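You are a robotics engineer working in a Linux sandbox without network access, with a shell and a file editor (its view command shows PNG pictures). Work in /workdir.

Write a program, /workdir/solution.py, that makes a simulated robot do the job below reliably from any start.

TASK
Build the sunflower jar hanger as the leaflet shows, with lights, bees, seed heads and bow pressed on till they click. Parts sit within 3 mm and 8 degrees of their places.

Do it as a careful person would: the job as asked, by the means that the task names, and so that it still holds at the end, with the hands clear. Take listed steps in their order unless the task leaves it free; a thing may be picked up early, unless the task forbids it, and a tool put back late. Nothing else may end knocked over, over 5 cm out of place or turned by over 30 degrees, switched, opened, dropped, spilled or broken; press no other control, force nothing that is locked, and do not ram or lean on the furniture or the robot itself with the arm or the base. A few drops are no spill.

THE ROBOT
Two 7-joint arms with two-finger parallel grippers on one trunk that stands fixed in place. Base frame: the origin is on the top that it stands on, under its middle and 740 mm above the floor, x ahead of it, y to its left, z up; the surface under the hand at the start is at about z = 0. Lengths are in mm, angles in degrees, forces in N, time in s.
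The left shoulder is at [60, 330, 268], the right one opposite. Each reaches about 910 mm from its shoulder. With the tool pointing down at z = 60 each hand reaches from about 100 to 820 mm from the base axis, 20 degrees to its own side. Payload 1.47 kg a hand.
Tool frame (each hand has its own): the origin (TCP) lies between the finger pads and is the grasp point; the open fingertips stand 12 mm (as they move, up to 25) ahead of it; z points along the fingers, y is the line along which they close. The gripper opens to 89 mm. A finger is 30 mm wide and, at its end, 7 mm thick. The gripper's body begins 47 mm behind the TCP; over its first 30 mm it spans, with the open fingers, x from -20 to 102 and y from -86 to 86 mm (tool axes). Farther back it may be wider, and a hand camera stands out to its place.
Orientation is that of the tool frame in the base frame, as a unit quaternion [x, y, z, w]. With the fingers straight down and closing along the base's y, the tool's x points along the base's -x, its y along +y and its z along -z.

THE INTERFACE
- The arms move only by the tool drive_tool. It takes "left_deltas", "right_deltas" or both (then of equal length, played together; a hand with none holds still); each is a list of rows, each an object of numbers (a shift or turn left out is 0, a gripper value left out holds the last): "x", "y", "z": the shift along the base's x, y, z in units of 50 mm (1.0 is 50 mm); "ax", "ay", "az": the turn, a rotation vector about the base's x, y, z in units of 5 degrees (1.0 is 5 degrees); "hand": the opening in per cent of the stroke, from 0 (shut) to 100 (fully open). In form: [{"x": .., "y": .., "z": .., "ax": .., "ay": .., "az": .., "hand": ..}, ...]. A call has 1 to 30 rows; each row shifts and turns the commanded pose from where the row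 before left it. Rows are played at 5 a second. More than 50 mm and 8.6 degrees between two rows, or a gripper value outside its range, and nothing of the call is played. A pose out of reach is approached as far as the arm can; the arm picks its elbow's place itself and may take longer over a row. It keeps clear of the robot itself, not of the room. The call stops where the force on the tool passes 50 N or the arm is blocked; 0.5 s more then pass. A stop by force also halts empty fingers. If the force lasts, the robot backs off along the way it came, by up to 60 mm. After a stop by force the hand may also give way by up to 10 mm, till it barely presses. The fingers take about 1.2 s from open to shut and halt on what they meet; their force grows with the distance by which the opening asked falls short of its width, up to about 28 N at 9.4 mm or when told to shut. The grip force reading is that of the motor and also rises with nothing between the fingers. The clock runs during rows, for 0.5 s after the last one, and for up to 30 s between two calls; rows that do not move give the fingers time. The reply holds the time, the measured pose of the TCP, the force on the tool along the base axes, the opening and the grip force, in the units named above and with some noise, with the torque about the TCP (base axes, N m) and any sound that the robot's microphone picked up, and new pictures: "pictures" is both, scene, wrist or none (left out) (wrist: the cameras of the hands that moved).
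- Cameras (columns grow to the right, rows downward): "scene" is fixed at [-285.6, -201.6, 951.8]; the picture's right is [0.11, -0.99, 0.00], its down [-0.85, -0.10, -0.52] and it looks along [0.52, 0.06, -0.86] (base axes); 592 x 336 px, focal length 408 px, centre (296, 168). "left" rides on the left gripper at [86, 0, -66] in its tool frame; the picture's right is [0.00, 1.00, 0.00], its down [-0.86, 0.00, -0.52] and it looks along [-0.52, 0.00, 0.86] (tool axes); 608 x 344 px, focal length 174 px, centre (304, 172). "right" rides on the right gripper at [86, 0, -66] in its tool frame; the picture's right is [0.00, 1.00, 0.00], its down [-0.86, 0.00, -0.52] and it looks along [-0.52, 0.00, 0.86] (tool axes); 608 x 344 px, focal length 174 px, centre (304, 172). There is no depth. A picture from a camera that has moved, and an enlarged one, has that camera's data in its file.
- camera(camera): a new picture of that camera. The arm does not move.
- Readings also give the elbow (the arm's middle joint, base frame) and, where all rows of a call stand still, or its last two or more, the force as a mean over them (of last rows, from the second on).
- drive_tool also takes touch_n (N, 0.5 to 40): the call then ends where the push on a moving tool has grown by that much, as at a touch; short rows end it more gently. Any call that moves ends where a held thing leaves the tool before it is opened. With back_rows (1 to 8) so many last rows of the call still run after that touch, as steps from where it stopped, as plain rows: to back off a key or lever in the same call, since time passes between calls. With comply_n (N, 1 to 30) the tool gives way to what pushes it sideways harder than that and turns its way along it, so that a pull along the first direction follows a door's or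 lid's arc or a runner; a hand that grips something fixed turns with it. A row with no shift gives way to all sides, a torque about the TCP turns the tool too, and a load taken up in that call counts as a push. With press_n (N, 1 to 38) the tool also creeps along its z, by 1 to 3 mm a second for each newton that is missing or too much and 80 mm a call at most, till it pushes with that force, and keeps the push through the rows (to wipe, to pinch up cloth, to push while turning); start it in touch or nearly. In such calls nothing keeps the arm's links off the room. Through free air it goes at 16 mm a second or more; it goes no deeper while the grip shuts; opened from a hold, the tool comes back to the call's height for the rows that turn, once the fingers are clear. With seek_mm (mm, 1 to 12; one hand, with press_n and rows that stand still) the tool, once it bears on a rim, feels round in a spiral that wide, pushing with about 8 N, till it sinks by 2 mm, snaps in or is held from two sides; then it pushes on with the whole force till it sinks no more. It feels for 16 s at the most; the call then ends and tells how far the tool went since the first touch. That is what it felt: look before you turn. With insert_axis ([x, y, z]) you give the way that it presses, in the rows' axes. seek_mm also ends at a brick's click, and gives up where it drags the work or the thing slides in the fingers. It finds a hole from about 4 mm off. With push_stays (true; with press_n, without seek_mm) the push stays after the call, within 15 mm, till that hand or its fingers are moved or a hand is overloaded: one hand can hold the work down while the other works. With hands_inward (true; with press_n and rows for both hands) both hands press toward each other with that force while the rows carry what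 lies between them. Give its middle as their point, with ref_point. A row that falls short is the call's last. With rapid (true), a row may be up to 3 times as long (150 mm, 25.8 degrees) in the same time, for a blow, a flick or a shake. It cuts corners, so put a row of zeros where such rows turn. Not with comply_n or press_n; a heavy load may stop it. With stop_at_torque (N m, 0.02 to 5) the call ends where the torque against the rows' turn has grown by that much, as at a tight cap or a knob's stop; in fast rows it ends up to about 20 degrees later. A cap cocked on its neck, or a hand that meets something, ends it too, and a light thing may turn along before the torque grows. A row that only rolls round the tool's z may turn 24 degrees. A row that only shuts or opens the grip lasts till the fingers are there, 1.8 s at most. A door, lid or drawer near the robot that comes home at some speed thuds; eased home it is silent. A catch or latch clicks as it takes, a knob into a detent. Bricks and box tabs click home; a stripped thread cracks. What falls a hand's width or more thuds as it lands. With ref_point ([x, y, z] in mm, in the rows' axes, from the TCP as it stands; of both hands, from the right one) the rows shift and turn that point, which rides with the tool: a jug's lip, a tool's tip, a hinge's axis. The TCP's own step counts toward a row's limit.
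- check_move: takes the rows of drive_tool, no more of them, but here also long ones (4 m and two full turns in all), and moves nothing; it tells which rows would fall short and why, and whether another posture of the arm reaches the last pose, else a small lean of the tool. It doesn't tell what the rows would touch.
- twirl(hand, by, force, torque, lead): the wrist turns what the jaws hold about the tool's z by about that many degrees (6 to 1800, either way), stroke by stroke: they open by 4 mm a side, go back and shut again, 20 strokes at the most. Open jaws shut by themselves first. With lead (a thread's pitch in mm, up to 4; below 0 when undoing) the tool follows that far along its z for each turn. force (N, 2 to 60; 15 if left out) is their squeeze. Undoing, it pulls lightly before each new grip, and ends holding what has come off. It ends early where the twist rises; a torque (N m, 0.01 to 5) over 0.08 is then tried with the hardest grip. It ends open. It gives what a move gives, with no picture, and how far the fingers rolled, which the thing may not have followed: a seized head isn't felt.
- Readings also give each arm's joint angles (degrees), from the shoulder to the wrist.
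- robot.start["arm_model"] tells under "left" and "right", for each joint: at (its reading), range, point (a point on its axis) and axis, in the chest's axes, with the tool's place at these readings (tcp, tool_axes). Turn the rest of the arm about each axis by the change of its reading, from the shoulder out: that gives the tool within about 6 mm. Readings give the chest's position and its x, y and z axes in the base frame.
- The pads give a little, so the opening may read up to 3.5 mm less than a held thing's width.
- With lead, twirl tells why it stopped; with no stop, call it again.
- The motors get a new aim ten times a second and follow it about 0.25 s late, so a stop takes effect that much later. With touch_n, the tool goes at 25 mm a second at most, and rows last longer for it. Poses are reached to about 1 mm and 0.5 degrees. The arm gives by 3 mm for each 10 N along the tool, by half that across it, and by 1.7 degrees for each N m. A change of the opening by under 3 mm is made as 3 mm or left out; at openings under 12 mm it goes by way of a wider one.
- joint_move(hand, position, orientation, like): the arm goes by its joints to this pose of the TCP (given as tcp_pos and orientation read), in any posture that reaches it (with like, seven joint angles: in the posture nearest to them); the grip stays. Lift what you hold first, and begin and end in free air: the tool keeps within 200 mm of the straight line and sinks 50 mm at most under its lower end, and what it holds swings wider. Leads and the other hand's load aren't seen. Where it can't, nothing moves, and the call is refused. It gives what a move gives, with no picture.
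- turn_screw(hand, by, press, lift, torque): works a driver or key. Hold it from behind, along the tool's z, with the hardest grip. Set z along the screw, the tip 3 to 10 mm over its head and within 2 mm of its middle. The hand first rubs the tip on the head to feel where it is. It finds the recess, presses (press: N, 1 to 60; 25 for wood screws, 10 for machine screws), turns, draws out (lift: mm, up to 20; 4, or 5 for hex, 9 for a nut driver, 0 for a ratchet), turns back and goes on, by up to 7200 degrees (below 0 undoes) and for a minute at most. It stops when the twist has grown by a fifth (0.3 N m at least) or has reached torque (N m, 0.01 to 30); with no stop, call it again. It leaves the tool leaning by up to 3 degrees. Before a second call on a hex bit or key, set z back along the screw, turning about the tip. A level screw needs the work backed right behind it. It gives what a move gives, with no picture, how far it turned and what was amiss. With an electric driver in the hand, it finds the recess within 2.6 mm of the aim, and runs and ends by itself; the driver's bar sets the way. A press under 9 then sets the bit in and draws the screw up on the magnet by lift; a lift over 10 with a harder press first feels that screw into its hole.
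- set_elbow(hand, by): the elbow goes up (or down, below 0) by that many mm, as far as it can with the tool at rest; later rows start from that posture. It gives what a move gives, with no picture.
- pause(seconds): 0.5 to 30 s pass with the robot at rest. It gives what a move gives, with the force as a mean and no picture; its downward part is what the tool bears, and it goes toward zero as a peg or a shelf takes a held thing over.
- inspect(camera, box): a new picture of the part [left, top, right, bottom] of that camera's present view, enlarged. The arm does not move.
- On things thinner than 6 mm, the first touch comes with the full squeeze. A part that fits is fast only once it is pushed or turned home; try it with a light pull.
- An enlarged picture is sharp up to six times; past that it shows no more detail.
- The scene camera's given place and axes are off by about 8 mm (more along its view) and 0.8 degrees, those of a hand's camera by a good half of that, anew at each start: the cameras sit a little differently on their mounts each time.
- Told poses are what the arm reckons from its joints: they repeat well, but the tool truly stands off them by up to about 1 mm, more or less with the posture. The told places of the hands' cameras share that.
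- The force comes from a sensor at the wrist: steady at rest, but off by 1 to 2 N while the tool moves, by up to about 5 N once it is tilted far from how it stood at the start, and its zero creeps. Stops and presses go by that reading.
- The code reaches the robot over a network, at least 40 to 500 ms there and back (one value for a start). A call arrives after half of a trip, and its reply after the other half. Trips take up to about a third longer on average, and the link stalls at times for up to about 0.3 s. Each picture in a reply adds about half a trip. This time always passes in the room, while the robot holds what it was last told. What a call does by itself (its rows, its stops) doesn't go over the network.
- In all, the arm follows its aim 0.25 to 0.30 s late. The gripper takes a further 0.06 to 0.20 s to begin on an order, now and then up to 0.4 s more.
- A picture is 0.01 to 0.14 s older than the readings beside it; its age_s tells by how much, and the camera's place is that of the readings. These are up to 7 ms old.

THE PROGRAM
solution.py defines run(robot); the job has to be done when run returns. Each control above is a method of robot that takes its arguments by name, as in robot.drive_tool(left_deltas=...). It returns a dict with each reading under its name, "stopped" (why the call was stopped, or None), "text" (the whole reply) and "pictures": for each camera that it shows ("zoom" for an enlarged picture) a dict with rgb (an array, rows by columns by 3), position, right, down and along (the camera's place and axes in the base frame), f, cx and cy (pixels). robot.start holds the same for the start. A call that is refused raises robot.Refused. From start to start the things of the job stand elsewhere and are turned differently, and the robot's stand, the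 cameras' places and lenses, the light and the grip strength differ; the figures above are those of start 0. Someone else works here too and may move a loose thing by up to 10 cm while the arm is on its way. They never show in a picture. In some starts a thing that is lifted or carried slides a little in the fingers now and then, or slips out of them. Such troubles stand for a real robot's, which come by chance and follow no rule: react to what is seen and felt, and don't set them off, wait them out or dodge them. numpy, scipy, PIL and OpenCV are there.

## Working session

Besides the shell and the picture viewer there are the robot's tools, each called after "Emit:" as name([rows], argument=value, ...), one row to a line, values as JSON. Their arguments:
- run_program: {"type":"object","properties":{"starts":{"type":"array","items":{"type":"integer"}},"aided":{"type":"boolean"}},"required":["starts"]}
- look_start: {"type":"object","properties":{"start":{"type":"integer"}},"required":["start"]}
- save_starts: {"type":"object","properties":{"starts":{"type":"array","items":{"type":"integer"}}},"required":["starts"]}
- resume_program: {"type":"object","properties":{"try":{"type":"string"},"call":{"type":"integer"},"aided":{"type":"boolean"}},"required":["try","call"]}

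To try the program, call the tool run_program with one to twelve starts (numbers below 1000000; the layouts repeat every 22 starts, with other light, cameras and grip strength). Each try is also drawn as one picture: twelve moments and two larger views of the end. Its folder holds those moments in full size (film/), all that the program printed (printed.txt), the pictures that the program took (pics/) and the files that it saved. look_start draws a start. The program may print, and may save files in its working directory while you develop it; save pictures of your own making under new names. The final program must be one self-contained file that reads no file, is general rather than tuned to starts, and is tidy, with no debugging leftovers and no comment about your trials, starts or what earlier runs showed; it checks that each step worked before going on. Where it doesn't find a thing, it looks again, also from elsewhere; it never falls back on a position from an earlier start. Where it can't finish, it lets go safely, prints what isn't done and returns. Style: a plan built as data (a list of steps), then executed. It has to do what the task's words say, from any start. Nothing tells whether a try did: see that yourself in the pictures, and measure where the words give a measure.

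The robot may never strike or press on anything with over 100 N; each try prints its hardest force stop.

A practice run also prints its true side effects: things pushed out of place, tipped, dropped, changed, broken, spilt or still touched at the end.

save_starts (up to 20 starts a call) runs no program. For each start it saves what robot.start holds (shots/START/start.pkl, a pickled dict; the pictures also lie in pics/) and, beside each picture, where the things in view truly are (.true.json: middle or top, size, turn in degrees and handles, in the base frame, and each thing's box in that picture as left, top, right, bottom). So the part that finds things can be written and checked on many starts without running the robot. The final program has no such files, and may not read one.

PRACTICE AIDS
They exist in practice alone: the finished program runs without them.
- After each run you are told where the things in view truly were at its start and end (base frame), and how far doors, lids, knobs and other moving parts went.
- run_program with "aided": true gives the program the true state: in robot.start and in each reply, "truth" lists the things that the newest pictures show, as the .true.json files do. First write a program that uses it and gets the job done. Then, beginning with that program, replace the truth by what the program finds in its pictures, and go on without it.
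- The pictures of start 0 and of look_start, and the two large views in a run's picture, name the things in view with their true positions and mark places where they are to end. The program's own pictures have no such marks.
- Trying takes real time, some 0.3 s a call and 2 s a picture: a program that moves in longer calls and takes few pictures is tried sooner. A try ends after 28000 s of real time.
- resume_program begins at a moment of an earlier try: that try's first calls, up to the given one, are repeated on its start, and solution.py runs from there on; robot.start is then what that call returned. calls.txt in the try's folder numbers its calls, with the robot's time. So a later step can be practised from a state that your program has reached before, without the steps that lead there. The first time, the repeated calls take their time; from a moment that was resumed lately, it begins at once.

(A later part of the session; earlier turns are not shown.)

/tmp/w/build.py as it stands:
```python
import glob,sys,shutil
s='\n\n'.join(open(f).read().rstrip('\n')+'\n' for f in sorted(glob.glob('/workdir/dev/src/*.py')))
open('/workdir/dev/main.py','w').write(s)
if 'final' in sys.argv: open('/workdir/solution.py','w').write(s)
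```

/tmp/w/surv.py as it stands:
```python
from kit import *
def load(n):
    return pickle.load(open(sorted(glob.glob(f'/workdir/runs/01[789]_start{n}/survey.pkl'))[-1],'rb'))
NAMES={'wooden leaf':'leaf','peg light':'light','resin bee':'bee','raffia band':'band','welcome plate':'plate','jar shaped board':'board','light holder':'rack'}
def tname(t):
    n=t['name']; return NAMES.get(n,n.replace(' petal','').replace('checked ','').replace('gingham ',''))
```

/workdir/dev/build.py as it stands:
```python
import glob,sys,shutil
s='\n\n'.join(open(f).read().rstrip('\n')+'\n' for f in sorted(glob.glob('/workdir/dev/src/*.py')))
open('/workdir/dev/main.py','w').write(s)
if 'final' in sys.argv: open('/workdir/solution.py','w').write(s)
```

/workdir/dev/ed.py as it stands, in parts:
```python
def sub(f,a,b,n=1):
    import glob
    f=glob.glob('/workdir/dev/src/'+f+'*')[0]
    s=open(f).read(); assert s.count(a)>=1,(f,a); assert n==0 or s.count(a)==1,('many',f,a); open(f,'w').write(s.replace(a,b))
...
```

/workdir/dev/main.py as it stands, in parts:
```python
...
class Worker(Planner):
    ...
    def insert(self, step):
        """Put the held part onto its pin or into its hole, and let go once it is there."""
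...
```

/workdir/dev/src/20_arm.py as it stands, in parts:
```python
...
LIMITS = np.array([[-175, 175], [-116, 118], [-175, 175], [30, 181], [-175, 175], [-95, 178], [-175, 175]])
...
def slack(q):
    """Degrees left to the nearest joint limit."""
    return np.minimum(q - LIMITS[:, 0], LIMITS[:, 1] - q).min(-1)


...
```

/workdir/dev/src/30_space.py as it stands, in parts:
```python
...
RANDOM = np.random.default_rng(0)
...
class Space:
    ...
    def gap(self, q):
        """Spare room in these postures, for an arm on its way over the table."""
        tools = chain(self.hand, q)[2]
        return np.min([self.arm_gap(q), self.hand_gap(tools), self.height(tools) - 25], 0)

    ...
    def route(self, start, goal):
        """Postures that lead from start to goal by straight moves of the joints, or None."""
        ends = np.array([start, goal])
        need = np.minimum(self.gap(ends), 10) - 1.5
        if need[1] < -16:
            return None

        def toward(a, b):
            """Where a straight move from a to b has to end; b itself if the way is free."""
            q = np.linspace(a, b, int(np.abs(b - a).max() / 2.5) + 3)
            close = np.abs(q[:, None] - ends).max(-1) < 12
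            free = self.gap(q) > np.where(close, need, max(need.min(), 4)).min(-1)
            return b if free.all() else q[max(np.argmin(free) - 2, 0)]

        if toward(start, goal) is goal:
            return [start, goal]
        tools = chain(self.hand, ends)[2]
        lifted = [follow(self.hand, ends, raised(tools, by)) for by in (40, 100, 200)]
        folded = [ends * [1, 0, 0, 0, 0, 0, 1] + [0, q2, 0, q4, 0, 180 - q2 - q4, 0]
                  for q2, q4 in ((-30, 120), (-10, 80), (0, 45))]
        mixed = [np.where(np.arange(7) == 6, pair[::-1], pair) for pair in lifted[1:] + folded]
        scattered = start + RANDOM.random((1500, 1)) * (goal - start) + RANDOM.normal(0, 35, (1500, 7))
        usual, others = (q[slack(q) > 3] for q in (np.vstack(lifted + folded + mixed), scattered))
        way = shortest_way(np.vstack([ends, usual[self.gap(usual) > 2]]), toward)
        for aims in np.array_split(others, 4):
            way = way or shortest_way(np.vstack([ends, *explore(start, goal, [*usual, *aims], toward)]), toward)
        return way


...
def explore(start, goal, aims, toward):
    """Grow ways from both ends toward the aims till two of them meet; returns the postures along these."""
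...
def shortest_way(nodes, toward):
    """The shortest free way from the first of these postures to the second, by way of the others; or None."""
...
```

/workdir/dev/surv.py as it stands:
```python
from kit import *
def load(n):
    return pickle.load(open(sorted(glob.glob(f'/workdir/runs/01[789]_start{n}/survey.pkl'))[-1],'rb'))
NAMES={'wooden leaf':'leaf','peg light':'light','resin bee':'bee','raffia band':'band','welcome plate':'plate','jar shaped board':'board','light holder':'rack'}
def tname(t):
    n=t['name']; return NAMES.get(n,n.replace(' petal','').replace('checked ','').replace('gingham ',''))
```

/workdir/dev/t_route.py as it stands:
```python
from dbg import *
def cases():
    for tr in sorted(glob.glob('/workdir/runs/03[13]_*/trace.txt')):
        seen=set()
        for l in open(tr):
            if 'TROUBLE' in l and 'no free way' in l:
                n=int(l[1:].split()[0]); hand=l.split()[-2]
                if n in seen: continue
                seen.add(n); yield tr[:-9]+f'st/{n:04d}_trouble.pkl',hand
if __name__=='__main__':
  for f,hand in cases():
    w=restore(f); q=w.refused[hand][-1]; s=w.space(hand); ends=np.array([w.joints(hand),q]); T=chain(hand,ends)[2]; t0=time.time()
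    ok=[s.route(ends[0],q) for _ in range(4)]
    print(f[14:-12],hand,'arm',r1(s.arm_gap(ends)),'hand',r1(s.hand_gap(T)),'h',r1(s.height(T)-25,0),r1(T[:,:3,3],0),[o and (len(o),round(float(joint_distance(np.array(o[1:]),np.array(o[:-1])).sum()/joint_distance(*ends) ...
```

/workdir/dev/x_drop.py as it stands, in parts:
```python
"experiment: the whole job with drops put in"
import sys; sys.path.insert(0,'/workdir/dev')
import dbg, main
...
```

```bash
cd /workdir; cat dev/src/50_finding.py dev/src/60_body.py dev/src/45_fit.py
```

```text
# ---------------------------------------------------------------- finding things in pictures

LEVEL, ASLANT = [4, 4, 0.01, 0.01, 0.01, 12], [4, 4, 4, 15, 15, 12]  # how far a guess may be off, in mm and degrees
GOOD, FAIR = 0.72, 0.62  # least quality of a fit that counts: for a new find, and for a thing that was expected there


def refine(pictures, thing, doubt, reaches, sunk=0.0):
    """Fit a thing to pictures, moving it along and about the base's axes; returns it and the quality of the fit."""
    shape = thing.kind.shape.above(sunk) if sunk > 0 else thing.kind.shape
    pivot = pose(thing.middle)
    start = inverse(pivot) @ thing.pose
    x, found = fit(pictures, shape, lambda x, _: pivot @ twist(x) @ start, doubt, reaches)
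    return Thing(thing.kind, pivot @ twist(x) @ start), found / thing.kind.clear


def right_way_up(picture, thing):
    """The thing with its top toward the camera if the face on that side shows a pattern, else turned over."""
    shape, facing = thing.kind.shape, unit(apply(inverse(thing.pose), picture.camera[:3, 3]))[2]
    if not thing.kind.patterned or abs(facing) < 0.5:
        return thing
    rim = shape.points[norm(shape.points[:, :2]) > 0.98 * shape.radius, 2]
    over = pose((0, 0, rim.min() + rim.max()), about(0, 180.0))
    underside = thing.pose if facing < 0 else thing.pose @ over
    grid = np.moveaxis(np.mgrid[-25:25:0.4, -25:25:0.4], 0, -1)
    pixels = picture.project(apply(underside, level(grid.reshape(-1, 2), 0))).reshape(grid.shape)
    sides, light = shape.outline.equations, sample(picture.colours, pixels).sum(-1)
    face = ((grid @ sides[:, :2].T + sides[:, 2]).max(-1) < -4) & (norm(grid) < 0.7 * shape.radius)
    bores = cv2.distanceTransform(np.uint8(light > 0.35 * np.median(light[face])), cv2.DIST_L2, 3) < 9
    face = np.float32(face & ~bores & picture.shows(pixels))
    fine, coarse = (blur(light * face, sigma) / (blur(face, sigma) + 1e-6) + 1e-3 for sigma in (1, 6))
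    plain = ((fine / coarse - 1) ** 2 * face).sum() < 0.027 ** 2 * face.sum()
    STAT.append(np.sqrt(((fine / coarse - 1) ** 2 * face).sum() / face.sum()))
    return Thing(thing.kind, underside if plain else underside @ over)


STAT, QS = [], []


class Map:
    """A picture as seen from straight above, and what is still unexplained in it."""

    def __init__(self, picture, low, high, step, of_interest=None, fallen=()):
        self.fallen = fallen  # the kinds that may lie any way up
        self.picture, self.step, self.top = picture, step, picture.from_above(low, high, step=step)
        self.seen = np.float32(self.top.hidden == 0)
        if of_interest:
            pixels = np.moveaxis(np.indices(self.seen.shape)[::-1], 0, -1)
            self.seen *= of_interest(self.top.at_height(pixels, 6.0))
        table = (self.seen * greyish(self.top.colours, 0.1))[..., None]
        self.colours = self.top.colours / np.maximum(
            (smooth(self.top.colours * table, 30 / step) + 0.02) / (smooth(table, 30 / step)[..., None] + 0.02), 0.1)
        self.costs = {}
        self.open = self.cost(list(PAINTS).index("table")).copy()

    def cost(self, paint):
        """For each pixel, 0 if it looks like that paint, up to 1 if it doesn't."""
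        if paint not in self.costs:
            self.costs[paint] = self.seen * np.minimum(misfit(self.colours, paint) / 3.5, 1) ** 2
        return self.costs[paint]

    def paints(self, thing):
        return thing.kind.shape.paints[draw(self.top, thing.kind.shape, thing.pose)[0]]

    def explain(self, thing):
        paints = self.paints(thing)
        self.open = np.where(cv2.erode(np.uint8(paints >= 0), np.ones((5, 5))), self.seen, self.open)
        for paint in np.unique(paints[paints >= 0]):
            area = cv2.dilate(np.uint8(paints == paint), np.ones((5, 5))) > 0
            self.open[area] = np.minimum(self.open, self.cost(paint))[area]

    def sees(self, points):
        pixels = self.top.project(points)
        return self.top.shows(pixels, 0) & (sample(self.seen, pixels) > 0.5)

    def patches(self, least):
        """Masks of the unexplained patches that are at least that wide."""
        size = max(round(least / self.step), 1)
        mask = cv2.morphologyEx(np.uint8(self.open > 0.55), cv2.MORPH_OPEN, np.ones((size, size)))
        count, labels = cv2.connectedComponents(cv2.dilate(mask, np.ones((7, 7))))
        return [(labels == k) & (mask > 0) for k in range(1, count)]

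    def matches(self, kind, rest, patch):
        """Places on the patch where that kind would explain most, turn by turn: (area explained, share of it, pose)."""
        rows, columns = np.nonzero(patch)
        pixel = np.array([columns.min() + columns.max(), rows.min() + rows.max()]) // 2
        middle = self.top.at_height(pixel, 6.0)
        points = apply(rest, kind.shape.points)
        half = int((norm(points[:, :2]).max() + points[:, 2].max()) / self.step) + 2
        span = np.array([np.ptp(columns), np.ptp(rows)]) // 2 + int(8 / self.step)
        canvas = replace(self.top, centre=self.top.centre - pixel + half, hidden=np.zeros((2 * half + 1,) * 2, np.uint8))
        shift = np.c_[np.eye(2), span + half - pixel]
        gains = {paint: cv2.warpAffine(np.float32(self.open - self.cost(paint)), shift, 2 * (span + half) + 1)
                 for paint in np.unique(kind.shape.paints[:-1])}
        step = np.clip(np.degrees(3 * self.step / norm(points[:, :2]).max()), 5, 20)
        found = []
        for yaw in kind.yaws(step) if abs(rest[2, 2]) > 0.9 else np.arange(0, 360, 20):
            T = flat(*middle[:2], 0, yaw) @ rest
            paints = kind.shape.paints[draw(canvas, kind.shape, T)[0]]
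            total = sum(cv2.matchTemplate(gain, np.float32(paints == paint), cv2.TM_CCORR) for paint, gain in gains.items())
            _, best, _, at = cv2.minMaxLoc(total)
            found.append((best * self.step ** 2, best / max((paints >= 0).sum(), 1),
                          flat(*(np.array(at) - span) * self.step * [1, -1]) @ T))
        return sorted(found, key=lambda match: -match[0])

    def best_fit(self, guesses, doubt):
        """The guess that fits the picture best once it is refined, and the quality of its fit."""
        for keep, reaches in ((4, (4,)), (1, (3, 1.5, 1))):
            fits = sorted((refine([self.picture], guess, doubt, reaches) for guess in guesses), key=lambda found: -found[1])
            guesses = [thing for thing, _ in fits[:keep]]
        thing, quality = fits[0]
        if thing.kind in self.fallen:
            thing = right_way_up(self.picture, thing)
        return thing, quality * (self.sees(thing.cloud).mean() > 0.55 and -4 < thing.points[:, 2].min() < 55)

    def fit_aslant(self, thing, quality):
        """Improve on a fit of that quality, if the thing leans on something."""
        leaning = thing
        for tilt in (18, 22, 12) if thing.kind in self.fallen else (18,):
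            pivot, spin = pose(leaning.middle), RANDOM.normal(0, 8, 6) * (thing.kind in self.fallen)
            turns = [pivot @ twist([0, 0, 0, *turn]) @ inverse(pivot) for turn in [(0, 0, 0), *np.c_[oval(tilt, count=6), spin]]]
            leaning, better = self.best_fit([Thing(thing.kind, turn @ leaning.pose) for turn in turns], ASLANT)
        leans = apart(leaning.pose, thing.pose)[1] > 10 or abs(leaning.middle[2] - thing.middle[2]) > 3.5
        return leaning if not thing.lies_level or leans and better > quality + 0.1 else thing, max(quality, better - 0.02)

    def recognise(self, patch, others):
        """The thing that explains most of the patch and whose edges are there, or None."""
        options = []
        for kind in LOOSE_KINDS:
            gain = self.open[patch] - np.min([self.cost(paint)[patch] for paint in set(kind.shape.paints[:-1])], 0)
            if np.maximum(gain, 0).sum() * self.step ** 2 > 0.1 * kind.shape.area:
                rests = [rest for rest in kind.rests if rest is UPRIGHT or rest is LYING]
                options += [(kind, self.matches(kind, rest, patch))
                            for rest in (kind.rests + kind.leanings if kind in self.fallen else rests)]
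        fits, least_gain = [], 0.0
        for kind, matches in sorted(options, key=lambda option: -option[1][0][0]):
            gain, share, _ = matches[0]
            if gain > least_gain and share > 0.08:
                poses = distinct([T for _, _, T in matches], max(kind.guesses, 4 * (kind in self.fallen)))
                guesses = [self.settle(Thing(kind, T), others) for T in poses]
                fits.append(self.best_fit(guesses, LEVEL if guesses[0].lies_level else ASLANT))
                least_gain = max(least_gain, 0.7 * gain * (fits[-1][1] > GOOD))
        if all(quality < 0.88 or thing.kind in self.fallen for thing, quality in fits):
            fits = [self.fit_aslant(*found) for found in sorted(fits, key=lambda found: -found[1])[:3] if found[1] > 0.25]
        thing, quality = max(fits, key=lambda found: found[1] + 0.06 * found[0].lies_level, default=(None, 0))
        QS.append([(t.kind.name[:12], round(np.degrees(np.arccos(np.clip(t.pose[2,2],-1,1)))), round(q,2)) for t,q in fits])
        return thing if quality > GOOD else None

    def settle(self, thing, others):
        """Slide the thing along the line of sight till it rests on the table or on the others."""
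        line = self.picture.camera[:3, 3] - thing.middle
        for other in sorted(others, key=lambda other: -other.pose[2, 3] - other.kind.deck):
            moved = Thing(thing.kind, pose(line * (other.pose[2, 3] + other.kind.deck) / line[2]) @ thing.pose)
            if other.kind.deck and other.covers(moved.middle):
                return moved
        return thing

    def things(self, others, expected=()):
        """The things that the picture shows besides the others, and points on whatever else stands out."""
        found, rest = [], np.zeros_like(self.open, bool)
        for other in others:
            self.explain(other)
        patches = self.patches(5)
        while patches:
            patch = max(patches, key=np.sum)
            thing = self.recognise(patch, others + found)
            if thing and all(norm(thing.middle - other.middle) > 6 for other in found):
                found.append(thing)
                self.explain(thing)
            else:
                rest |= patch
            patches = [patch for patch in self.patches(5) if (patch & ~rest).any()]
        for guess in expected:
            if all(norm(guess.middle - thing.middle) > (20 if thing.kind is guess.kind else 8) for thing in found):
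                thing, quality = self.best_fit([guess], LEVEL if guess.lies_level else ASLANT)
                if quality > FAIR:
                    found.append(thing)
                    self.explain(thing)
        unknown = cv2.morphologyEx(np.uint8(rest & (self.open > 0.55)), cv2.MORPH_OPEN, np.ones((7, 7)))
        return found, self.top.at_height(3 * np.argwhere(unknown[::3, ::3])[:, ::-1], 6.0)


def distinct(poses, count):
    """The first few of these poses that are turned well apart."""
    chosen = []
    for T in poses:
        if len(chosen) < count and all(apart(T, other)[1] > min(35, 300 / count) for other in chosen):
            chosen.append(T)
    return chosen


def rough_boards(picture):
    """The likeliest poses of the board in a picture, and the share of the board that they explain."""
    top = Map(picture, (-300, -900), (950, 900), 4.0)
    blue = top.open - top.cost(list(PAINTS).index("blue")) > 0.4
    count, labels = cv2.connectedComponents(cv2.morphologyEx(np.uint8(blue), cv2.MORPH_OPEN, np.ones((4, 4))))
    if count < 2:
        return [], 0.0
    patch = cv2.dilate(np.uint8(labels == 1 + np.bincount(labels.ravel())[1:].argmax()), np.ones((30, 30)))
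    matches = top.matches(BOARD, np.eye(4), patch)
    return distinct([T for _, _, T in matches], 2), matches[0][1]
# ---------------------------------------------------------------- driving the robot

class Body:
    """The robot's controls, in poses and mm."""

    def __init__(self, robot):
        self.robot, self.reading = robot, robot.start
        self.mount_error = {hand: np.eye(4) for hand in HANDS}
        self.calibrated, self.clicked = set(), False

    def call(self, control, **arguments):
        try:
            reply = getattr(self.robot, control)(**arguments)
        except self.robot.Refused as refusal:
            raise Refusal(f"{control} was refused: {refusal}") from None
        if "left_tcp_pos" in reply:
            self.reading = reply
        self.clicked |= any(sound in str(reply.get("heard")) for sound in ("snap", "click"))
        if "left the tool" in (reply.get("stopped") or ""):
            raise Dropped("the part slipped out of the fingers")
        return reply

    def tool(self, hand):
        return pose(self.reading[hand + "_tcp_pos"], Rotation.from_quat(self.reading[hand + "_orientation"]).as_matrix())

    def joints(self, hand):
        return np.array(self.reading[hand + "_joint angles"], float)

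    def opening(self, hand):
        return float(self.reading[hand + "_grip_width"])

    def force(self, hand):
        return np.array(self.reading[hand + "_wrist_force"], float)

    def balls(self, hand, q=None):
        """Balls that fill that arm and its hand, as it stands or in the posture q."""
        frames, places, tools = chain(hand, self.joints(hand) if q is None else q)
        pads, rest = hand_balls(self.opening(hand))
        small = np.vstack([rest, pads[::5]])
        return np.vstack([np.c_[link_balls(frames, places)[0], ARM_BALLS[:, 4]],
                          np.c_[apply(tools[0], small[:, :3]), small[:, 3]]])

    def shift(self, hand, change, step=25.0, opening=None, rest=0, **options):
        """Move by a shift and a rotation vector in rows of that step; returns why it stopped, or None."""
        change = np.r_[change, np.zeros(6 - len(change))]
        count = int(np.clip(np.ceil(max(norm(change[:3]) / step, norm(change[3:]) / 6)), 1, 30 - rest))
        row = dict(zip(("x", "y", "z", "ax", "ay", "az"), (change / count / np.repeat([50, 5], 3)).tolist()))
        if opening is not None:
            row["hand"] = float(np.clip(100 * opening / STROKE, 0, 100))
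        return self.call("drive_tool", **{hand + "_deltas": [row] * count + [{}] * rest}, **options)["stopped"]

    def move(self, hand, goal, **options):
        return self.shift(hand, difference(self.tool(hand), goal), **options)

    def grip(self, hand, opening):
        self.shift(hand, [], opening=opening)
        return self.opening(hand)

    def swing(self, hand, q, splits=3):
        """Go by the joints to that posture, in shorter legs or at last by rows; returns why it stopped, or None."""
        T = chain(hand, q)[2][0]
        with suppress(Refusal):
            return self.call("joint_move", hand=hand, position=T[:3, 3].tolist(), like=q.tolist(),
                             orientation=Rotation.from_matrix(T[:3, :3]).as_quat().tolist())["stopped"]
        if splits:
            return self.swing(hand, (self.joints(hand) + q) / 2, splits - 1) or self.swing(hand, q, splits - 1)
        return self.move(hand, T, step=15) or ("it fell short" if np.abs(self.joints(hand) - q).max() > 10 else None)

    def picture(self, data, hand, subject=None):
        """Wrap a whole picture, with the camera's calibration applied and the robot marked, unless behind the subject."""
        axes = np.column_stack([data["right"], data["down"], data["along"]])
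        camera = pose(data["position"], Rotation.from_matrix(axes).as_matrix())
        p = Picture(data["rgb"], camera, data["f"], np.array([data["cx"], data["cy"]]) - 0.5)
        if hand in HANDS:
            p.hand, p.tool, p.opening = hand, self.tool(hand), self.opening(hand)
            p.camera = camera @ self.mount_error[hand]
            p.hide_fingers(1.0 if hand in self.calibrated else 7.0)
        balls = np.vstack([self.balls(arm)[:12 if arm == hand else None] * [1, 1, 1, 0.85] for arm in HANDS]
                          + [FIXED_BALLS * [1, 1, 1, 0.8]])
        if subject is not None:
            balls = balls[norm(balls[:, :3] - camera[:3, 3]) < norm(subject - camera[:3, 3]) + 0.5 * balls[:, 3]]
        p.hide_balls(balls)
        colours = p.rgb[::2, ::2][p.hidden[::2, ::2] == 0]
        grey = colours[greyish(colours / np.array([153.0, 146.0, 152.0]), 0.13)]
        p.white = np.median(grey, 0) if len(grey) > 500 else np.array([153.0, 146.0, 152.0])
        return p

    def look(self, hand, subject=None):
        """A new picture, taken once the arm has come to rest."""
        self.call("pause", seconds=0.5)
        return self.picture(self.call("camera", camera=hand)["pictures"][hand], hand, subject)

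    def enlarge(self, whole, points=None, margin=0.0, zoom=6.0, tiles=1):
        """The part of the present view round the points, pieced together from enlarged pictures."""
        size = np.array(whole.hidden.shape[::-1])
        low, high = np.zeros(2), size
        if points is not None:
            pixels, spread = whole.project(points), margin * whole.scale(points)[:, None]
            ahead = pixels[:, 0] > -1e4
            if not ahead.any():
                return whole
            low = np.clip((pixels - spread)[ahead].min(0), 0, size - 8)
            high = np.clip((pixels + spread)[ahead].max(0), low + 8, size)
        zoom = min(zoom, tiles / ((high - low) / size).max())
        if zoom < 1.3:
            return whole
        tile = np.ceil(size / zoom - 1e-6).astype(int)
        count = np.minimum(np.ceil((high - low) / tile - 1e-6), tiles).astype(int)
        span = np.minimum(count * tile, size)
        corner = np.clip(np.round((low + high - span) / 2), 0, size - span).astype(int)
        k = (size / tile).min()
        part = np.s_[corner[1]:corner[1] + span[1], corner[0]:corner[0] + span[0]]
        rgb, hidden = (cv2.resize(a[part], None, fx=k, fy=k) for a in (whole.rgb, whole.hidden))
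        result = replace(whole, rgb=rgb.copy(), hidden=hidden, f=whole.f * k, centre=(whole.centre - corner + 0.5) * k - 0.5)
        for index in np.ndindex(*count):
            start = corner + np.minimum(index * tile, span - tile)
            if whole.hidden[start[1]:start[1] + tile[1], start[0]:start[0] + tile[0]].mean() > 0.95:
                continue
            data = self.call("inspect", camera=whole.hand, box=np.r_[start, start + tile].tolist())["pictures"]["zoom"]
            factor = result.f / data["f"]
            warp = np.c_[factor * np.eye(2), result.centre - factor * (np.array([data["cx"], data["cy"]]) - 0.5)]
            piece = cv2.warpAffine(data["rgb"], warp, rgb.shape[1::-1], flags=cv2.INTER_CUBIC, borderMode=cv2.BORDER_REPLICATE)
            inside = cv2.warpAffine(np.ones_like(data["rgb"][..., 0]), warp, rgb.shape[1::-1], flags=cv2.INTER_NEAREST)
            gain = np.array(cv2.mean(rgb, inside)[:3]) / np.maximum(cv2.mean(piece, inside)[:3], 1)
            cv2.copyTo(cv2.transform(piece, np.diag(gain)), inside, result.rgb)
        return result
# ---------------------------------------------------------------- matching shapes to pictures

def misfit(colours, paint, gloom=1.0):
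    """How far colours lie from what a paint (given by its number) may look like, in standard deviations."""
    nominal, (low, high, scatter) = PALETTE[paint, :3], np.moveaxis(PALETTE[paint, 3:], -1, 0)
    shade = np.clip((colours * nominal).sum(-1) / (nominal ** 2).sum(-1), gloom * low, high)
    return norm(colours - shade[..., None] * nominal) / scatter


def draw(picture, shape, T):
    """The number of the piece that each pixel shows (-1 for none), and the corners of each piece's outline."""
    pixels = np.float32(picture.project(apply(T, shape.points)))
    labels, outlines = np.full(picture.hidden.shape, -1, np.int16), {}
    eye = apply(inverse(T), picture.camera[:3, 3])
    for k in np.lexsort((-norm(shape.middles - eye), shape.layers[:-1] * (1 if eye[2] > 0 else -1))).tolist():
        index = np.arange(shape.first[k], shape.first[k + 1])
        index = index[pixels[index, 0] > -1e4]
        if len(index) > 2:
            outlines[k] = index[cv2.convexHull(pixels[index], returnPoints=False)[:, 0]]
            cv2.fillConvexPoly(labels, np.int32(np.round(pixels[outlines[k]] * 16)), k, shift=4)
    return labels, outlines


def edges(picture, shape, T, spacing=4.0):
    """Points on the shape's visible edges: place on the shape, pixel, outward normal, paint inside and outside."""
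    labels, outlines = draw(picture, shape, T)
    corners, rows = picture.project(apply(T, shape.points)), [np.zeros((0, 6))]
    for k, index in outlines.items():
        index = np.r_[index, index[0]]
        sides = np.diff(corners[index], axis=0)
        run = np.r_[0, np.cumsum(np.minimum(norm(sides), 1500))]
        at = np.interp(np.arange(spacing / 2, run[-1], spacing), run, np.arange(len(run)))
        side, share = at.astype(int), at[:, None] % 1
        rows.append(np.c_[shape.points[index[side]] * (1 - share) + shape.points[index[side + 1]] * share,
                          unit(sides[side, ::-1] * [1, -1]), np.full(len(at), k)])
    rows = np.vstack(rows)
    pixels = picture.project(apply(T, rows[:, :3]))
    seen = picture.shows(pixels - 3 * rows[:, 3:5]) & picture.shows(pixels + 3 * rows[:, 3:5])
    points, normals, piece, pixels = rows[seen, :3], rows[seen, 3:5], rows[seen, 5].astype(int), pixels[seen]
    inner, outer = (labels[tuple(np.int32(np.round(pixels + s * normals)).T[::-1])] for s in (-1.3, 2.0))
    keep = (inner == piece) & ((shape.paints[outer] != shape.paints[piece]) | (shape.layers[outer] != shape.layers[piece]))
    return points[keep], pixels[keep], normals[keep], shape.paints[piece[keep]], shape.paints[outer[keep]]


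def edge_profiles(picture, pixels, normals, inside, outside, reach):
    """Along each normal: the places (pixels from the start) of steps in colour, and how well each suits the paints."""
    steps = np.arange(-reach - 3, reach + 4)
    line = pixels[:, None] + steps[:, None] * normals[:, None]
    colours = sample(picture.colours, line)
    step = norm(colours[:, 2:] - colours[:, :-2])
    before, here, after = step[:, 1:-3], step[:, 2:-2], step[:, 3:-1]
    places = steps[3:-3] + np.clip(0.5 * (before - after) / np.minimum(before - 2 * here + after, -1e-6), -0.5, 0.5)
    inner, outer = colours[:, 1:-5], colours[:, 5:-1]

    def suits(colours, paint):
        return 1 / (1 + (misfit(colours, paint[:, None], picture.gloom) / 3.5) ** 2)

    beyond = np.where(outside[:, None] < 0, 1.2 - 0.6 * suits(outer, inside), 0.3 + 0.7 * suits(outer, outside))
    faint = 0.05 * (0.4 + norm(colours[:, 3:-3]))
    worth = here ** 2 / (here ** 2 + faint ** 2) * suits(inner, inside) * np.minimum(beyond, 1)
    return places, worth * (here >= before) * (here > after) * picture.shows(line[:, 3:-3])


def fit(pictures, shape, place, doubt, reaches=(4.0, 1.5, 0.7)):
    """Fit a shape's edges to pictures.

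    place(x, picture) is the shape's pose for the unknowns x, which lie near 0 within about doubt.
    Returns x, and the share of the edges that were found.
    """
    doubt = np.asarray(doubt, float)
    x, found = np.zeros(len(doubt)), 0.0
    for reach in reaches:
        slopes, places, worths, blurs, bold = [], [], [], [], []
        for whole in pictures:
            T = place(x, whole)
            p = whole.crop(apply(T, shape.points), 2 * reach + 3, 7 / reach)
            points, pixels, normals, inside, outside = edges(p, shape, T) if p else [()] * 5
            if len(points) < 8:
                continue
            scale = p.scale(apply(T, points))[:, None]
            at, worth = edge_profiles(p, pixels, normals, inside, outside, 8)
            moved = np.array([p.project(apply(place(x + 0.01 * e, whole), points)) for e in np.eye(len(x))])
            slopes.append(((moved - pixels) * normals).sum(-1).T / 0.01 / scale)
            places.append(at / scale)
            worths.append(worth)
            blurs.append(1 / scale)
            bold.append(np.where(inside == outside, 0.2, 1.0))
        if not slopes:
            return x, 0.0
        J, places, worths, pixel = (np.vstack(a) for a in (slopes, places, worths, blurs))
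        dx, rows = np.zeros(len(x)), np.arange(len(J))
        for width in np.repeat([1.0, 0.5, 0.25], 3) * reach:
            width = np.maximum(width, pixel)
            weights = worths / (1 + ((places - (J @ dx)[:, None]) / width) ** 2) ** 2
            best = weights.argmax(1)
            w = weights[rows, best] / (pixel[:, 0] + 0.2) ** 2
            dx = np.linalg.solve(J.T * w @ J + np.diag(doubt ** -2), J.T * w @ places[rows, best] - x / doubt ** 2)
        x = x + dx
        found = np.average((worths * (np.abs(places - (J @ dx)[:, None]) < 0.25 + pixel)).max(1), weights=np.hstack(bold))
    return x, found
```

```bash
cd /workdir/dev; cat ed.py; cat x_drop.py; cat allplan.sh; cat > /tmp/e1.py <<'EOF'
import sys; sys.path.insert(0,'/workdir/dev')
from ed import *
sub('30','''        scattered = start + RANDOM.random((1500, 1)) * (goal - start) + RANDOM.normal(0, 35, (1500, 7))
        usual, others = (q[slack(q) > 3] for q in (np.vstack(lifted + folded + mixed), scattered))
        way = shortest_way(np.vstack([ends, usual[self.gap(usual) > 2]]), toward)
        for aims in np.array_split(others, 4):
            way = way or shortest_way(np.vstack([ends, *explore(start, goal, [*usual, *aims], toward)]), toward)
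        return way
''','''        usual = np.vstack(lifted + folded + mixed)
        usual = usual[slack(usual) > 3]
        way = shortest_way(np.vstack([ends, usual[self.gap(usual) > 2]]), toward)
        for spread in (35, 50, 25):
            if way is None:
                aims = start + RANDOM.random((900, 1)) * (goal - start) + RANDOM.normal(0, spread, (900, 7))
                aims = np.vstack([usual, np.clip(aims, LIMITS[:, 0] + 4, LIMITS[:, 1] - 4)])
                way = shortest_way(np.vstack([ends, *explore(start, goal, aims, toward)]), toward)
        return way
''')
EOF
python3 /tmp/e1.py; python3 build.py; timeout 550 python3 t_route.py
```

```text
def sub(f,a,b,n=1):
    import glob
    f=glob.glob('/workdir/dev/src/'+f+'*')[0]
    s=open(f).read(); assert s.count(a)>=1,(f,a); assert n==0 or s.count(a)==1,('many',f,a); open(f,'w').write(s.replace(a,b))
def setm(f,name,text):
    "replace a method or function by name"
    import glob,re
    f=glob.glob('/workdir/dev/src/'+f+'*')[0]; L=open(f).read().split('\n')
    i=[k for k,l in enumerate(L) if re.match(r'\s*def '+name+r'\(',l)]; assert len(i)==1,(name,i); i=i[0]; ind=len(L[i])-len(L[i].lstrip()); j=i+1
    while j<len(L) and (not L[j].strip() or len(L[j])-len(L[j].lstrip())>ind): j+=1
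    while not L[j-1].strip(): j-=1
    L[i:j]=text.strip('\n').split('\n') if text else []; open(f,'w').write('\n'.join(L))
"experiment: the whole job with drops put in"
import sys; sys.path.insert(0,'/workdir/dev')
import dbg, main
from dbg import *
P_LIFT,P_SEAT,P_FLIP=0.08,0.3,0.6
def run(robot):
    rng=np.random.default_rng(int(abs(robot.start['left_tcp_pos'][0]*10))+SEED); W=main.Worker; count={}
    def drop(w,where,tilt):
        h=w.held; n=count[h.thing.kind.name,len(w.done)]=count.get((h.thing.kind.name,len(w.done)),0)+1
        if n>1: return
        if tilt:
            T=w.tool(h.hand); axis=T[:3,1]*np.sign(rng.normal()) if rng.random()<.3 else T[:3,0]*np.sign(rng.normal())
            w.shift(h.hand,[0,0,35]); w.shift(h.hand,[0,0,0,*(axis*tilt)],touch_n=8)
        v=rng.normal(0,9,2)
        w.call('drive_tool',**{h.hand+'_deltas':[dict(x=v[0]/50,y=v[1]/50,hand=min((h.hold.width+16)/.889,100))]*2+[{}]*2})
        main.print(f'INJECT: {h.thing.kind.name} {where} tilt {tilt:.0f} at {r1(w.tool(h.hand)[:3,3],0)}')
        raise Dropped('injected')
    oldpick,oldcarry,oldout=W.pick,W.carry,W.carry_out
    def pick(w,t):
        oldpick(w,t)
        small=t.thing.kind in (BEE,LEAF,*HEADS.values())
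        if rng.random()<P_LIFT*(3 if small else 1): drop(w,'lift',rng.uniform(35,55)*small*(rng.random()<P_FLIP))
    def carry(w,poses):
        k=oldcarry(w,poses)
        if w.held.spot is None and rng.random()<P_SEAT:
            w.shift(w.held.hand,[0,0,-rng.uniform(0,20)]); drop(w,'seat',0)
        return k
    def carry_out(w,step):
        try: oldout(w,step)
        except Trouble as e:
            main.print(f'Stopped {e}')
            if w.held: w.stand_clear()
            w.inserted_by=None
    W.pick,W.carry,W.carry_out=pick,carry,carry_out
    dbg.instrument(robot)
SEED=0
cd /workdir/dev; export OMP_NUM_THREADS=1 OPENBLAS_NUM_THREADS=1; (python3 t_plan.py 0 1 2 3 4 5 6 7 8 9 10 > /tmp/p1.txt 2>&1 &  python3 t_plan.py 11 12 13 14 15 16 17 18 19 20 21 > /tmp/p2.txt 2>&1; wait); cat /tmp/p1.txt /tmp/p2.txt | sed -E 's/ [01]s//g; s/ +/ /g' | python3 -c "
import sys,re
for l in sys.stdin:
    p=l.strip().split('; '); h=' '.join(p[0].split(' ')[:2]); p[0]=' '.join(p[0].split(' ')[2:])
    print(h,'; '.join(x for x in p if '!!' in x or 'EASE' in x or 'rror' in x or 'via' in x and not x.startswith('light') or re.search(r'c(1\d)\.',x)))"
031_start0/st/0288 left arm [21.0, 21.0] hand [21.0, 2.8] h [462.0, 40.0] [[-222.0, 611.0, 507.0], [85.0, -62.0, 87.0]] [(4, 1.8), (4, 1.7), (4, 1.6), (4, 1.7)] 0.9s
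031_start0/st/0777 left arm [21.0, 11.2] hand [21.0, 18.5] h [65.0, 38.0] [[258.0, -146.0, 114.0], [-145.0, 63.0, 88.0]] [(5, 2.4), (6, 2.7), (6, 2.3), (6, 2.8)] 2.2s
031_start0/st/0782 right arm [21.0, 14.3] hand [21.0, 21.0] h [459.0, 38.0] [[163.0, -715.0, 507.0], [-153.0, 66.0, 86.0]] [(4, 3.0), (3, 1.7), (4, 3.0), (4, 2.0)] 4.1s
031_start0/st/0797 right arm [21.0, 21.0] hand [19.6, 21.0] h [28.0, 30.0] [[-146.0, 63.0, 87.0], [180.0, -53.0, 88.0]] [(4, 2.1), (5, 1.9), (5, 2.4), (6, 2.0)] 4.2s
031_start0/st/0798 right arm [21.0, 21.0] hand [16.2, 21.0] h [40.0, 30.0] [[-145.0, 63.0, 99.0], [-50.0, -158.0, 88.0]] [(5, 1.8), (6, 1.9), (4, 2.1), (7, 2.3)] 7.4s
031_start4/st/0275 left arm [21.0, 21.0] hand [21.0, 21.0] h [543.0, 40.0] [[60.0, 542.0, 588.0], [-73.0, 100.0, 87.0]] [(5, 1.3), (5, 1.7), (5, 1.4), (5, 1.9)] 2.2s
031_start4/st/0289 left arm [21.0, 21.0] hand [21.0, 21.0] h [33.0, 33.0] [[-71.0, 101.0, 87.0], [105.0, -130.0, 87.0]] [(5, 1.6), (5, 1.6), (4, 1.6), (3, 1.4)] 2.5s
031_start4/st/0290 left arm [21.0, 21.0] hand [21.0, 21.0] h [33.0, 33.0] [[-72.0, 101.0, 87.0], [104.0, -132.0, 87.0]] [(6, 1.8), (4, 1.3), (4, 1.4), (4, 1.6)] 2.6s
```

```bash
cd /workdir/dev; timeout 570 bash allplan.sh 2>&1 | cut -c1-220; cat drops.py; cat wrapper.py; sed -n 1,200p dbg.py | head -120
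```

```text
0 14s EASE SLIDE [('leaf 2', 1.9, 0.0), ('bee 3', 10.0, 0.1)] [17. 29.] grips 120 room 24; EASE0.0 press bee 3 l t15; !!light 5 NONE ([])
1 17s EASE SLIDE [('bee 3', 10.0, 0.3)] [17. 10.] grips 134 room 59
2 14s welcome plate: via(light l c6.9 tilt25 [229. 128.]->[ 87. -127.])
3 15s EASE bee 3 c8.6
4 16s 
5 12s leaf 3 r c10.5 tilt27
6 14s leaf 3 r c11.6 tilt42; welcome plate: via(light l c5.2 tilt25 [558. 85.]->[576. 233.])
7 15s leaf 3: via(leaf l c12.6 tilt14 [ 176. -316.]->[ 122. -136.]); welcome plate: via(light l c7.8 tilt25 [515. 277.]->[624. 235.]); bee 3: via(bee l c12.4 tilt27 [679. 88.]->[538. 83.])
8 14s 
9 14s 
10 15s EASE SLIDE [('bee 3', 10.0, 0.2)] [29. 16.] grips 129 room 18
11 17s EASE SLIDE [('bee 3', 1.8, 0.1)] [17. 10.] grips 128 room 22; light 5: via(light r c11.4 tilt25 [235. 249.]->[200. 89.])
12 13s leaf 3: via(leaf r c17.1 tilt27 [ 177. -366.]->[ 245. -575.]); EASE0.0 press light 3 l t15
13 17s EASE leaf 3 c10.1; leaf 3: via(leaf l c10.1 tilt8 [ 142. -260.]->[ 128. -155.] 2s)
14 14s leaf 3 r c10.5 tilt42
15 13s EASE light 5 c11.4
16 13s 
17 14s 
18 14s EASE SLIDE [('bee 3', 10.0, 0.5)] [ 17. -10.] grips 126 room 45; leaf 3: via(leaf r c10.8 tilt27 [101. 31.]->[244. 35.]); welcome plate: via(light l c8.4 tilt25 [224. 523.]->[135. 607.]); bee 3: via(bee l c10.5 ti
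19 15s 
20 13s EASE0.0 press light 3 l t15
21 16s EASE leaf 3 c6.5
import sys,glob,re
for d in sorted(glob.glob(f'/workdir/runs/{sys.argv[1]}_start*')):
    if len(sys.argv)>2 and d.split('start')[1] not in sys.argv[2:]: continue
    steps=[]
    for l in open(d+'/trace.txt'):
        m=re.match(r'\[(\d+) (\d+)s\] +(.*)',l)
        if not m: continue
        t=m[3]
        if t.startswith('STEP'): steps.append([f'{m[1]} '+t[5:t.index(' real')],[],0])
        if not steps: continue
        ev=steps[-1][1]
        def add(s):
            if ev and ev[-1].rstrip('+')==s: ev[-1]+='+'
            else: ev.append(s)
        if 'INJECT' in t: add('DROP-'+t.split(' tilt')[0].split()[-1]); steps[-1][2]=1
        elif t.startswith('TROUBLE') and 'injected' not in t:
            s=t.split(' ',2)[2]; steps[-1][2]=1
            for a,b in (('slipped','SLIP'),('no longer','SLIP'),("isn't where",'gone'),("get down",'nodown'),("didn't close",'noclose'),('no room','noroom'),('made out in','unseen'),("won't go",'wontgo'),('in the way','blocked'),('free way','noway'),('sit right','nosit'),("isn't free",'notfree'),("brought",'nobring'),('can be found','NOTFOUND'),('shifted','shifted'),("board can't",'noboard'),('set down','noset'),('stopped on','stopped')):
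                if a in s: s=b; break
            add(s[:40])
        elif t.startswith('plan'):
            if 'None' in t: add('none')
            else:
                mm=re.search(r'@\[(\S+), (\S+), (\S+)\] y\S+ l(\S+)',t); add('P(z%.0f l%.0f)'%(float(mm[3]),float(mm[4]))+'>'*('->' in t))
        elif 'PRINT Stopped' in t: add('FAILED')
    print('==',d[14:])
    for n,ev,f in steps:
        if f: s=' '.join(ev[1:]); print('  ',n,':',s if len(s)<230 else s[:190]+' ... '+s[-30:])
import sys; sys.path.insert(0,'/workdir/dev')
import dbg
def run(robot): dbg.instrument(robot)
"dev wrapper: trace.txt, ov/*.jpg overlays, pics pickles, worker states"
from kit import *
from surv import tname
import main, traceback, io
OBJ={}
for k in [BOARD,*LOOSE_KINDS]:
    OBJ['k'+k.name]=k
    for i,h in enumerate(k.holds): OBJ[f'h{i}{k.name}']=h
for s in PLAN: OBJ['s'+s.name]=s
IDS={id(v):k for k,v in OBJ.items()}
class P(pickle.Pickler):
    def persistent_id(s,o): return IDS.get(id(o))
class U(pickle.Unpickler):
    def persistent_load(s,k): return OBJ[k]
def dump(o,f): P(open(f,'wb')).dump(o)
def undump(f): return U(open(f,'rb')).load()
def r1(a,n=1): return np.round(np.asarray(a,float),n).tolist()
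def instrument(robot,resume=None):
    R=Logged(robot); out=open('trace.txt','w'); os.makedirs('ov',exist_ok=True); os.makedirs('st',exist_ok=True); S=dict(w=None,fits=[],t0=time.time())
    def tr(*a): print(f"[{R.n} {S['w'].reading.get('t',0):.0f}s]",*a,file=out,flush=True)
    def wrapm(cls,name,before=None,after=None):
        old=getattr(cls,name)
        def f(self,*a,**k):
            S['w']=self; c0=time.process_time(); ctx=before(self,*a,**k) if before else None
            try: r=old(self,*a,**k)
            except Trouble as e:
                if after and name in('sight_held','sight_board'): save(name+'_FAIL')
                raise
            if after: after(self,r,ctx,time.process_time()-c0,*a,**k)
            return r
        setattr(cls,name,f)
    oldref=main.refine
    def refine(pictures,thing,*a,**k):
        r=oldref(pictures,thing,*a,**k); S['fits'].append((pictures,thing,r)); return r
    main.refine=refine
    def save(name,best=None):
        if not S['fits']: return 0
        pics,guess,(th,q)=best or max(S['fits'],key=lambda f:f[2][1]); p=pics[-1]
        im=overlay(p,[th],1,14); 
        if max(im.shape)<400: im=overlay(p,[th],400/max(im.shape),14)
        cv2.putText(im,'%d %s q%.2f'%(R.n,th.kind.name,q),(2,14),0,0.5,(0,0,255),1); cv2.imwrite(f'ov/{R.n:04d}_{name}.jpg',im)
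        dump(dict(pics=[pack(p) for p in pics],guess=guess,thing=th,q=q,truth=list(R.truth.values()),board=S['w'].board.pose,held=S['w'].held),f'st/{R.n:04d}_{name}.pkl')
        return q
    def clear(s,*a,**k): S['fits']=[]; R.truth={}
    def truthof(th):
        c=[t for t in R.truth.values() if tname(t)==th.kind.name and 'centre' in t]
        if not c: return ''
        t=min(c,key=lambda t:norm(np.array(t['centre'])-th.middle)); return '' if norm(np.array(t['centre'])-th.middle)>40 else f"T{t['centre']} y{t['yaw']} tilt{t['tilt']} z{t['foot_top_z']}"
    def desc(th): return f'{th.kind.name}@{r1(th.middle)} y{yaw_of(th.pose):.1f} l{lean_of(th.pose):.1f}'
    W=main.Worker
    wrapm(W,'get_bearings',after=lambda s,r,c,dt:tr('bearings leaflet',r1(s.leaflet[:2,3]),r1(yaw_of(s.leaflet)),desc(s.board),truthof(s.board),'cpu%.0f'%dt))
    def b_held(s,whole): clear(s); return s.held.tool.copy()
    wrapm(W,'sight_held',b_held,lambda s,r,c,dt,whole:tr('  held q%.2f'%save('held'),'n',len(S['fits']),'moved',r1(difference(inverse(c),inverse(s.held.tool))),'w',s.opening(s.held.hand),desc(r),truthof(r)))
    def b_board(s,*a,**k): clear(s); return s.board.pose.copy()
    wrapm(W,'sight_board',b_board,lambda s,r,c,dt,whole,near,*a:tr('  board q%.2f'%save('board'),'n',len(S['fits']),'moved',r1(apply(s.board.pose@inverse(c),near)-near),r1(difference(c,s.board.pose)[3:],2)))
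    def b_stock(s,*a,**k): clear(s); S['map']=None; return list(s.things)
    oldthings=main.Map.things
    def things(self,others,*a):
        r=oldthings(self,others,*a); S['map']=(self,others,*r); return r
    main.Map.things=things
    def a_stock(s,r,old,dt,whole,middle,radius,*a,**k):
        if not S['map']: return tr('  stock nothing')
        m,others,th,unk=S['map']
        tr('  stock',r1(middle[:2],0),radius,'cpu%.0f'%dt,'found',[f'{t.kind.name}{r1(t.middle[:2],0)}'+('' if t.lies_level else 'ASLANT') for t in th] if len(th)>2 else [desc(t)+' '+truthof(t) for t in th],'unk',len(unk),'known',len(s.things))
        im=np.clip(m.colours[...,::-1]*150,0,255).astype(np.uint8); im[m.seen==0]//=3; k=2 if radius<200 else 1; im=cv2.resize(im,None,fx=k,fy=k)
        for t in th:
            for a in edges(m.top,t.kind.shape,t.pose,2.5)[1]: cv2.circle(im,tuple(np.int32(((a+.5)*k-.5)*16)),8,(255,0,255),-1,cv2.LINE_AA,4)
            cv2.putText(im,t.kind.name,tuple(np.int32(m.top.project(t.middle)*k+[10,-20])),0,0.4,(255,0,0),1)
        for a in m.top.project(unk): cv2.circle(im,tuple(np.int32(a*k)),1,(0,0,255),-1)
        cv2.putText(im,'%d'%R.n,(2,14),0,0.5,(0,0,255),1); cv2.imwrite(f'ov/{R.n:04d}_stock.jpg',im)
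        dump(dict(pics=[pack(m.picture)],middle=middle,radius=radius,others=others,found=th,truth=list(R.truth.values())),f'st/{R.n:04d}_stock.pkl')
    wrapm(W,'take_stock',b_stock,a_stock)
    def a_plan(s,t,c,dt,step): tr(' plan',step.name,'cpu%.0f'%dt,*([desc(t.thing),t.hand,'c%.1f'%t.cost,'tilt%.0f'%lean_of(t.thing.pose@t.tool),'open',t.opening,'ease',s.ease,'slant'*(t.slant>0),'' if t.spot is None else f'-> {r1(t.spot[:2,3],0)}'] if t else ['None']))
    wrapm(W,'plan',after=a_plan)
    wrapm(W,'plan_press',after=lambda s,r,c,dt,*a:tr('  pressplan',r[0],'tilt%.0f'%lean_of(r[1]),'ease',s.ease))
    wrapm(W,'pick',after=lambda s,r,c,dt,t:tr('  picked w',s.opening(t.hand)))
    wrapm(W,'lower',after=lambda s,r,c,dt,hand,goal,force,*a:tr('  lower F',force,'left %.1f'%r,'off',r1(s.tool(hand)[:2,3]-goal[:2,3]),'F',r1(s.force(hand))))
    wrapm(W,'feel_in',after=lambda s,r,c,dt,step,hand,goal,w:tr('  in',r,'at',r1(s.tool(hand)[:3,3]-goal[:3,3])))
    wrapm(W,'slide_board',after=lambda s,r,c,dt,t,sh:tr('  SLID',r1(sh),desc(s.board),truthof(s.board)))
    wrapm(W,'press',after=lambda s,r,c,dt,*a:tr('  PRESS',a[0].name,r,'clicks',int(s.clicked),'maxF %.0f'%R.maxf),before=lambda s,*a:setattr(R,'maxf',0))
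    def a_sits(s,ok,c,dt,step,guess,whole,within):
        q=save('sits' if s.held else 'check',S['fits'][-1]); seat=s.board.pose@step.seat; th=S['fits'][-1][2][0]
        rel=min((difference(np.eye(4),inverse(T)@th.pose) for T in step.kind.alike(seat)),key=lambda d:norm(d[3:]))
        tr('  sits' if s.held else '  CHECK',step.name,ok,'q%.2f'%q,'rel',r1(rel),desc(th),truthof(th))
    wrapm(W,'sits',clear,a_sits)
    def b_step(s,step):
        tr('STEP',step.name,'real %.0f'%(time.time()-S['t0'])); dump({k:v for k,v in s.__dict__.items() if k!='robot' and k!='reading'}|dict(reading={k:v for k,v in s.reading.items() if k not in('pictures','truth')}),f'st/{R.n:04d}_state.pkl')
    wrapm(W,'carry_out',b_step)
    def b_rec(s,t):
        tr('TROUBLE',type(t).__name__,t,*([] if isinstance(t,Trouble) else traceback.format_exception(t))); dump({k:v for k,v in s.__dict__.items() if k!='robot' and k!='reading'}|dict(reading={k:v for k,v in s.reading.items() if k not in('pictures','truth')}),f'st/{R.n:04d}_trouble.pkl')
    wrapm(W,'recover',b_rec)
    if resume:
        def gb(self): S['w']=self; st=undump(resume); self.__dict__.update(st)
        W.get_bearings=gb
    main.print=lambda *a:(tr('PRINT',*a),'Not done' in a[0] and print(a[0][:60]))
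    try: main.run(R)
    except Exception: traceback.print_exc(file=sys.stdout); traceback.print_exc(file=out)
    if S['w']: tr('END real %.0f'%(time.time()-S['t0']))
def restore(f):
    st=undump(f); w=main.Worker.__new__(main.Worker); w.__dict__.update(dict(ease=0.0,inserted_by=None,clicked=False,fallen=set())|st); return w
```

```bash
cd /workdir/dev; cat t_plan.py | cut -c1-260; ls ../runs | tr '\n' ' ' | cut -c1-2500; cat sumr.py | cut -c1-220
```

```text
from surv import *
K={k.name:k for k in LOOSE_KINDS}
D=sum((pickle.load(open(f,'rb')) for f in ('/workdir/dev/d1.pkl','/workdir/dev/d2.pkl')),[])
def world(n):
    L=load(n); w=Worker(Fake(n)); w.leaflet=L['leaflet']; w.board=Thing(BOARD,L['board']); w.lay_out_cells(); w.seen[:]=True
    for d in [d for d in D if d['n']==n][::-1]:
        for name,P in d['things']:
            t=Thing(K[name],P)
            cnt=sum(o.kind is t.kind for o in w.things)
            if cnt<{'leaf':3,'bee':3,'light':5}.get(name,1) and all(norm(t.middle-o.middle)>(12 if t.kind is not o.kind else 25) or (t.bears(o) or o.bears(t)) for o in w.things): w.things.append(t)
    return w
if __name__=='__main__':
  for n in map(int,sys.argv[1:]):
    w=world(n); out=[]; t00=time.time()
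    cr=[st for st in PLAN if w.crampedness(st,np.zeros(3))]
    if cr:
        sh=w.plan_slide(cr); ways=w.grips(w.board); out.append(f'x x; EASE SLIDE {[(st.name,round(float(w.crampedness(st,0*sh)),1),round(float(w.crampedness(st,sh)),1)) for st in cr]} {sh[:2].round()} grips {len(ways)} room {cKDTree(w.obstacles((w.board,))[:,:
    for step in PLAN:
        for k in range(4):
            t0=time.time(); tr=w.plan(step); dt=time.time()-t0
            if tr is None:
                out.append(f'!!{step.name} NONE ({[np.round(t.middle[:2]).tolist() for t in w.things if t.kind is step.kind]}) {dt:.0f}s'); w.done.append(step); break
            w.things.remove(tr.thing); w.ease and out.append(f'EASE {step.name} c{tr.cost:.1f}')
            tilt=lean_of(tr.thing.pose@tr.tool)
            if tr.spot is None:
                if tr.cost>9 or dt>5 or tilt>20: out.append(f'{step.name} {tr.hand[0]} c{tr.cost:.1f} tilt{tilt:.0f} {dt:.0f}s')
                if step.clicks:
                    h,g,q=w.plan_press(step,tr.hand)
                    if lean_of(g)>1 or w.ease: out.append(f'EASE{w.ease} press {step.name} {h[0]} t{lean_of(g):.0f}')
                w.done.append(step); break
            if step.kind is not LIGHT or k>0 or dt>8 or tr.thing.kind is not LIGHT: out.append(f'{step.name}: via({tr.thing.kind.name} {tr.hand[0]} c{tr.cost:.1f} tilt{tilt:.0f} {np.round(tr.thing.middle[:2])}->{np.round(tr.spot[:2,3])} {dt:.0f}s)')
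            w.things.append(Thing(tr.thing.kind,tr.spot))
        else: out.append(f'!!{step.name} LOOP'); w.done.append(step)
    print(n,'%.0fs'%(time.time()-t00),'; '.join(out),flush=True)
003_start0 004_start0 005_start0 006_start1 007_start1 008_start1 009_start1 010_start1 011_start1 012_start1 013_start1 014_start1 015_start0 015_start18 015_start2 015_start3 016_start18 017_start0 017_start18 017_start2 017_start3 018_start1 018_start10 018_start11 018_start4 018_start5 018_start6 018_start7 018_start8 018_start9 019_start12 019_start13 019_start14 019_start15 019_start16 019_start17 019_start19 019_start20 019_start21 020_start16 020_start9 021_start14 021_start15 021_start16 021_start5 021_start8 021_start9 022_start9 023_start9 024_start14 024_start16 024_start5 024_start9 025_start10 025_start11 025_start14 025_start16 025_start5 025_start9 026_start0 026_start1 026_start10 026_start11 026_start12 026_start18 026_start2 026_start20 026_start3 026_start4 026_start6 026_start7 027_start12 028_start16 028_start9 029_start16 029_start9 030_start13 031_start0 031_start1 031_start10 031_start12 031_start13 031_start17 031_start18 031_start19 031_start2 031_start21 031_start4 031_start7 032_start17 032_start19 033_start10 033_start12 033_start17 033_start18 033_start19 033_start7 034_start30 034_start36 034_start37 
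import sys,glob,re
for d in sorted(glob.glob(f'/workdir/runs/{sys.argv[1]}_start*')):
    L=open(d+'/trace.txt').read().split('\n'); step=''; out=[]; last=None
    for l in L:
        m=re.match(r'\[(\d+) (\d+)s\] +(.*)',l)
        if not m:
            if l.strip(): out.append(l[:100])
            continue
        t=m[3]
        if t.startswith('STEP'): step=t[5:t.index(' real')]; low=0
        if t.startswith('TROUBLE'):
            if t==last: out[-1]+='+'
            else: out.append(f'{m[1]} {step}: {t.split(" ",2)[2][:70]}')
            last=t
        if t.startswith('lower F 4'):
            low+=1
            if low==3: out.append(f'{m[1]} {step}: 3+ lowerings')
        if t.startswith('PRESS') and 'clicks 0' in t: out.append(f'{m[1]} {t}')
        if t.startswith(('CHECK','sits')) and 'False' in t: out.append(f'{m[1]} {t[:90]}')
        if t.startswith('PRINT') and (':' not in t or 'Not done' in t or 'Stopped' in t): out.append(t[6:70])
        if t.startswith('END'): out.append(f'{m[2]}s {t}')
    print(d[14:],' | '.join(out))
```

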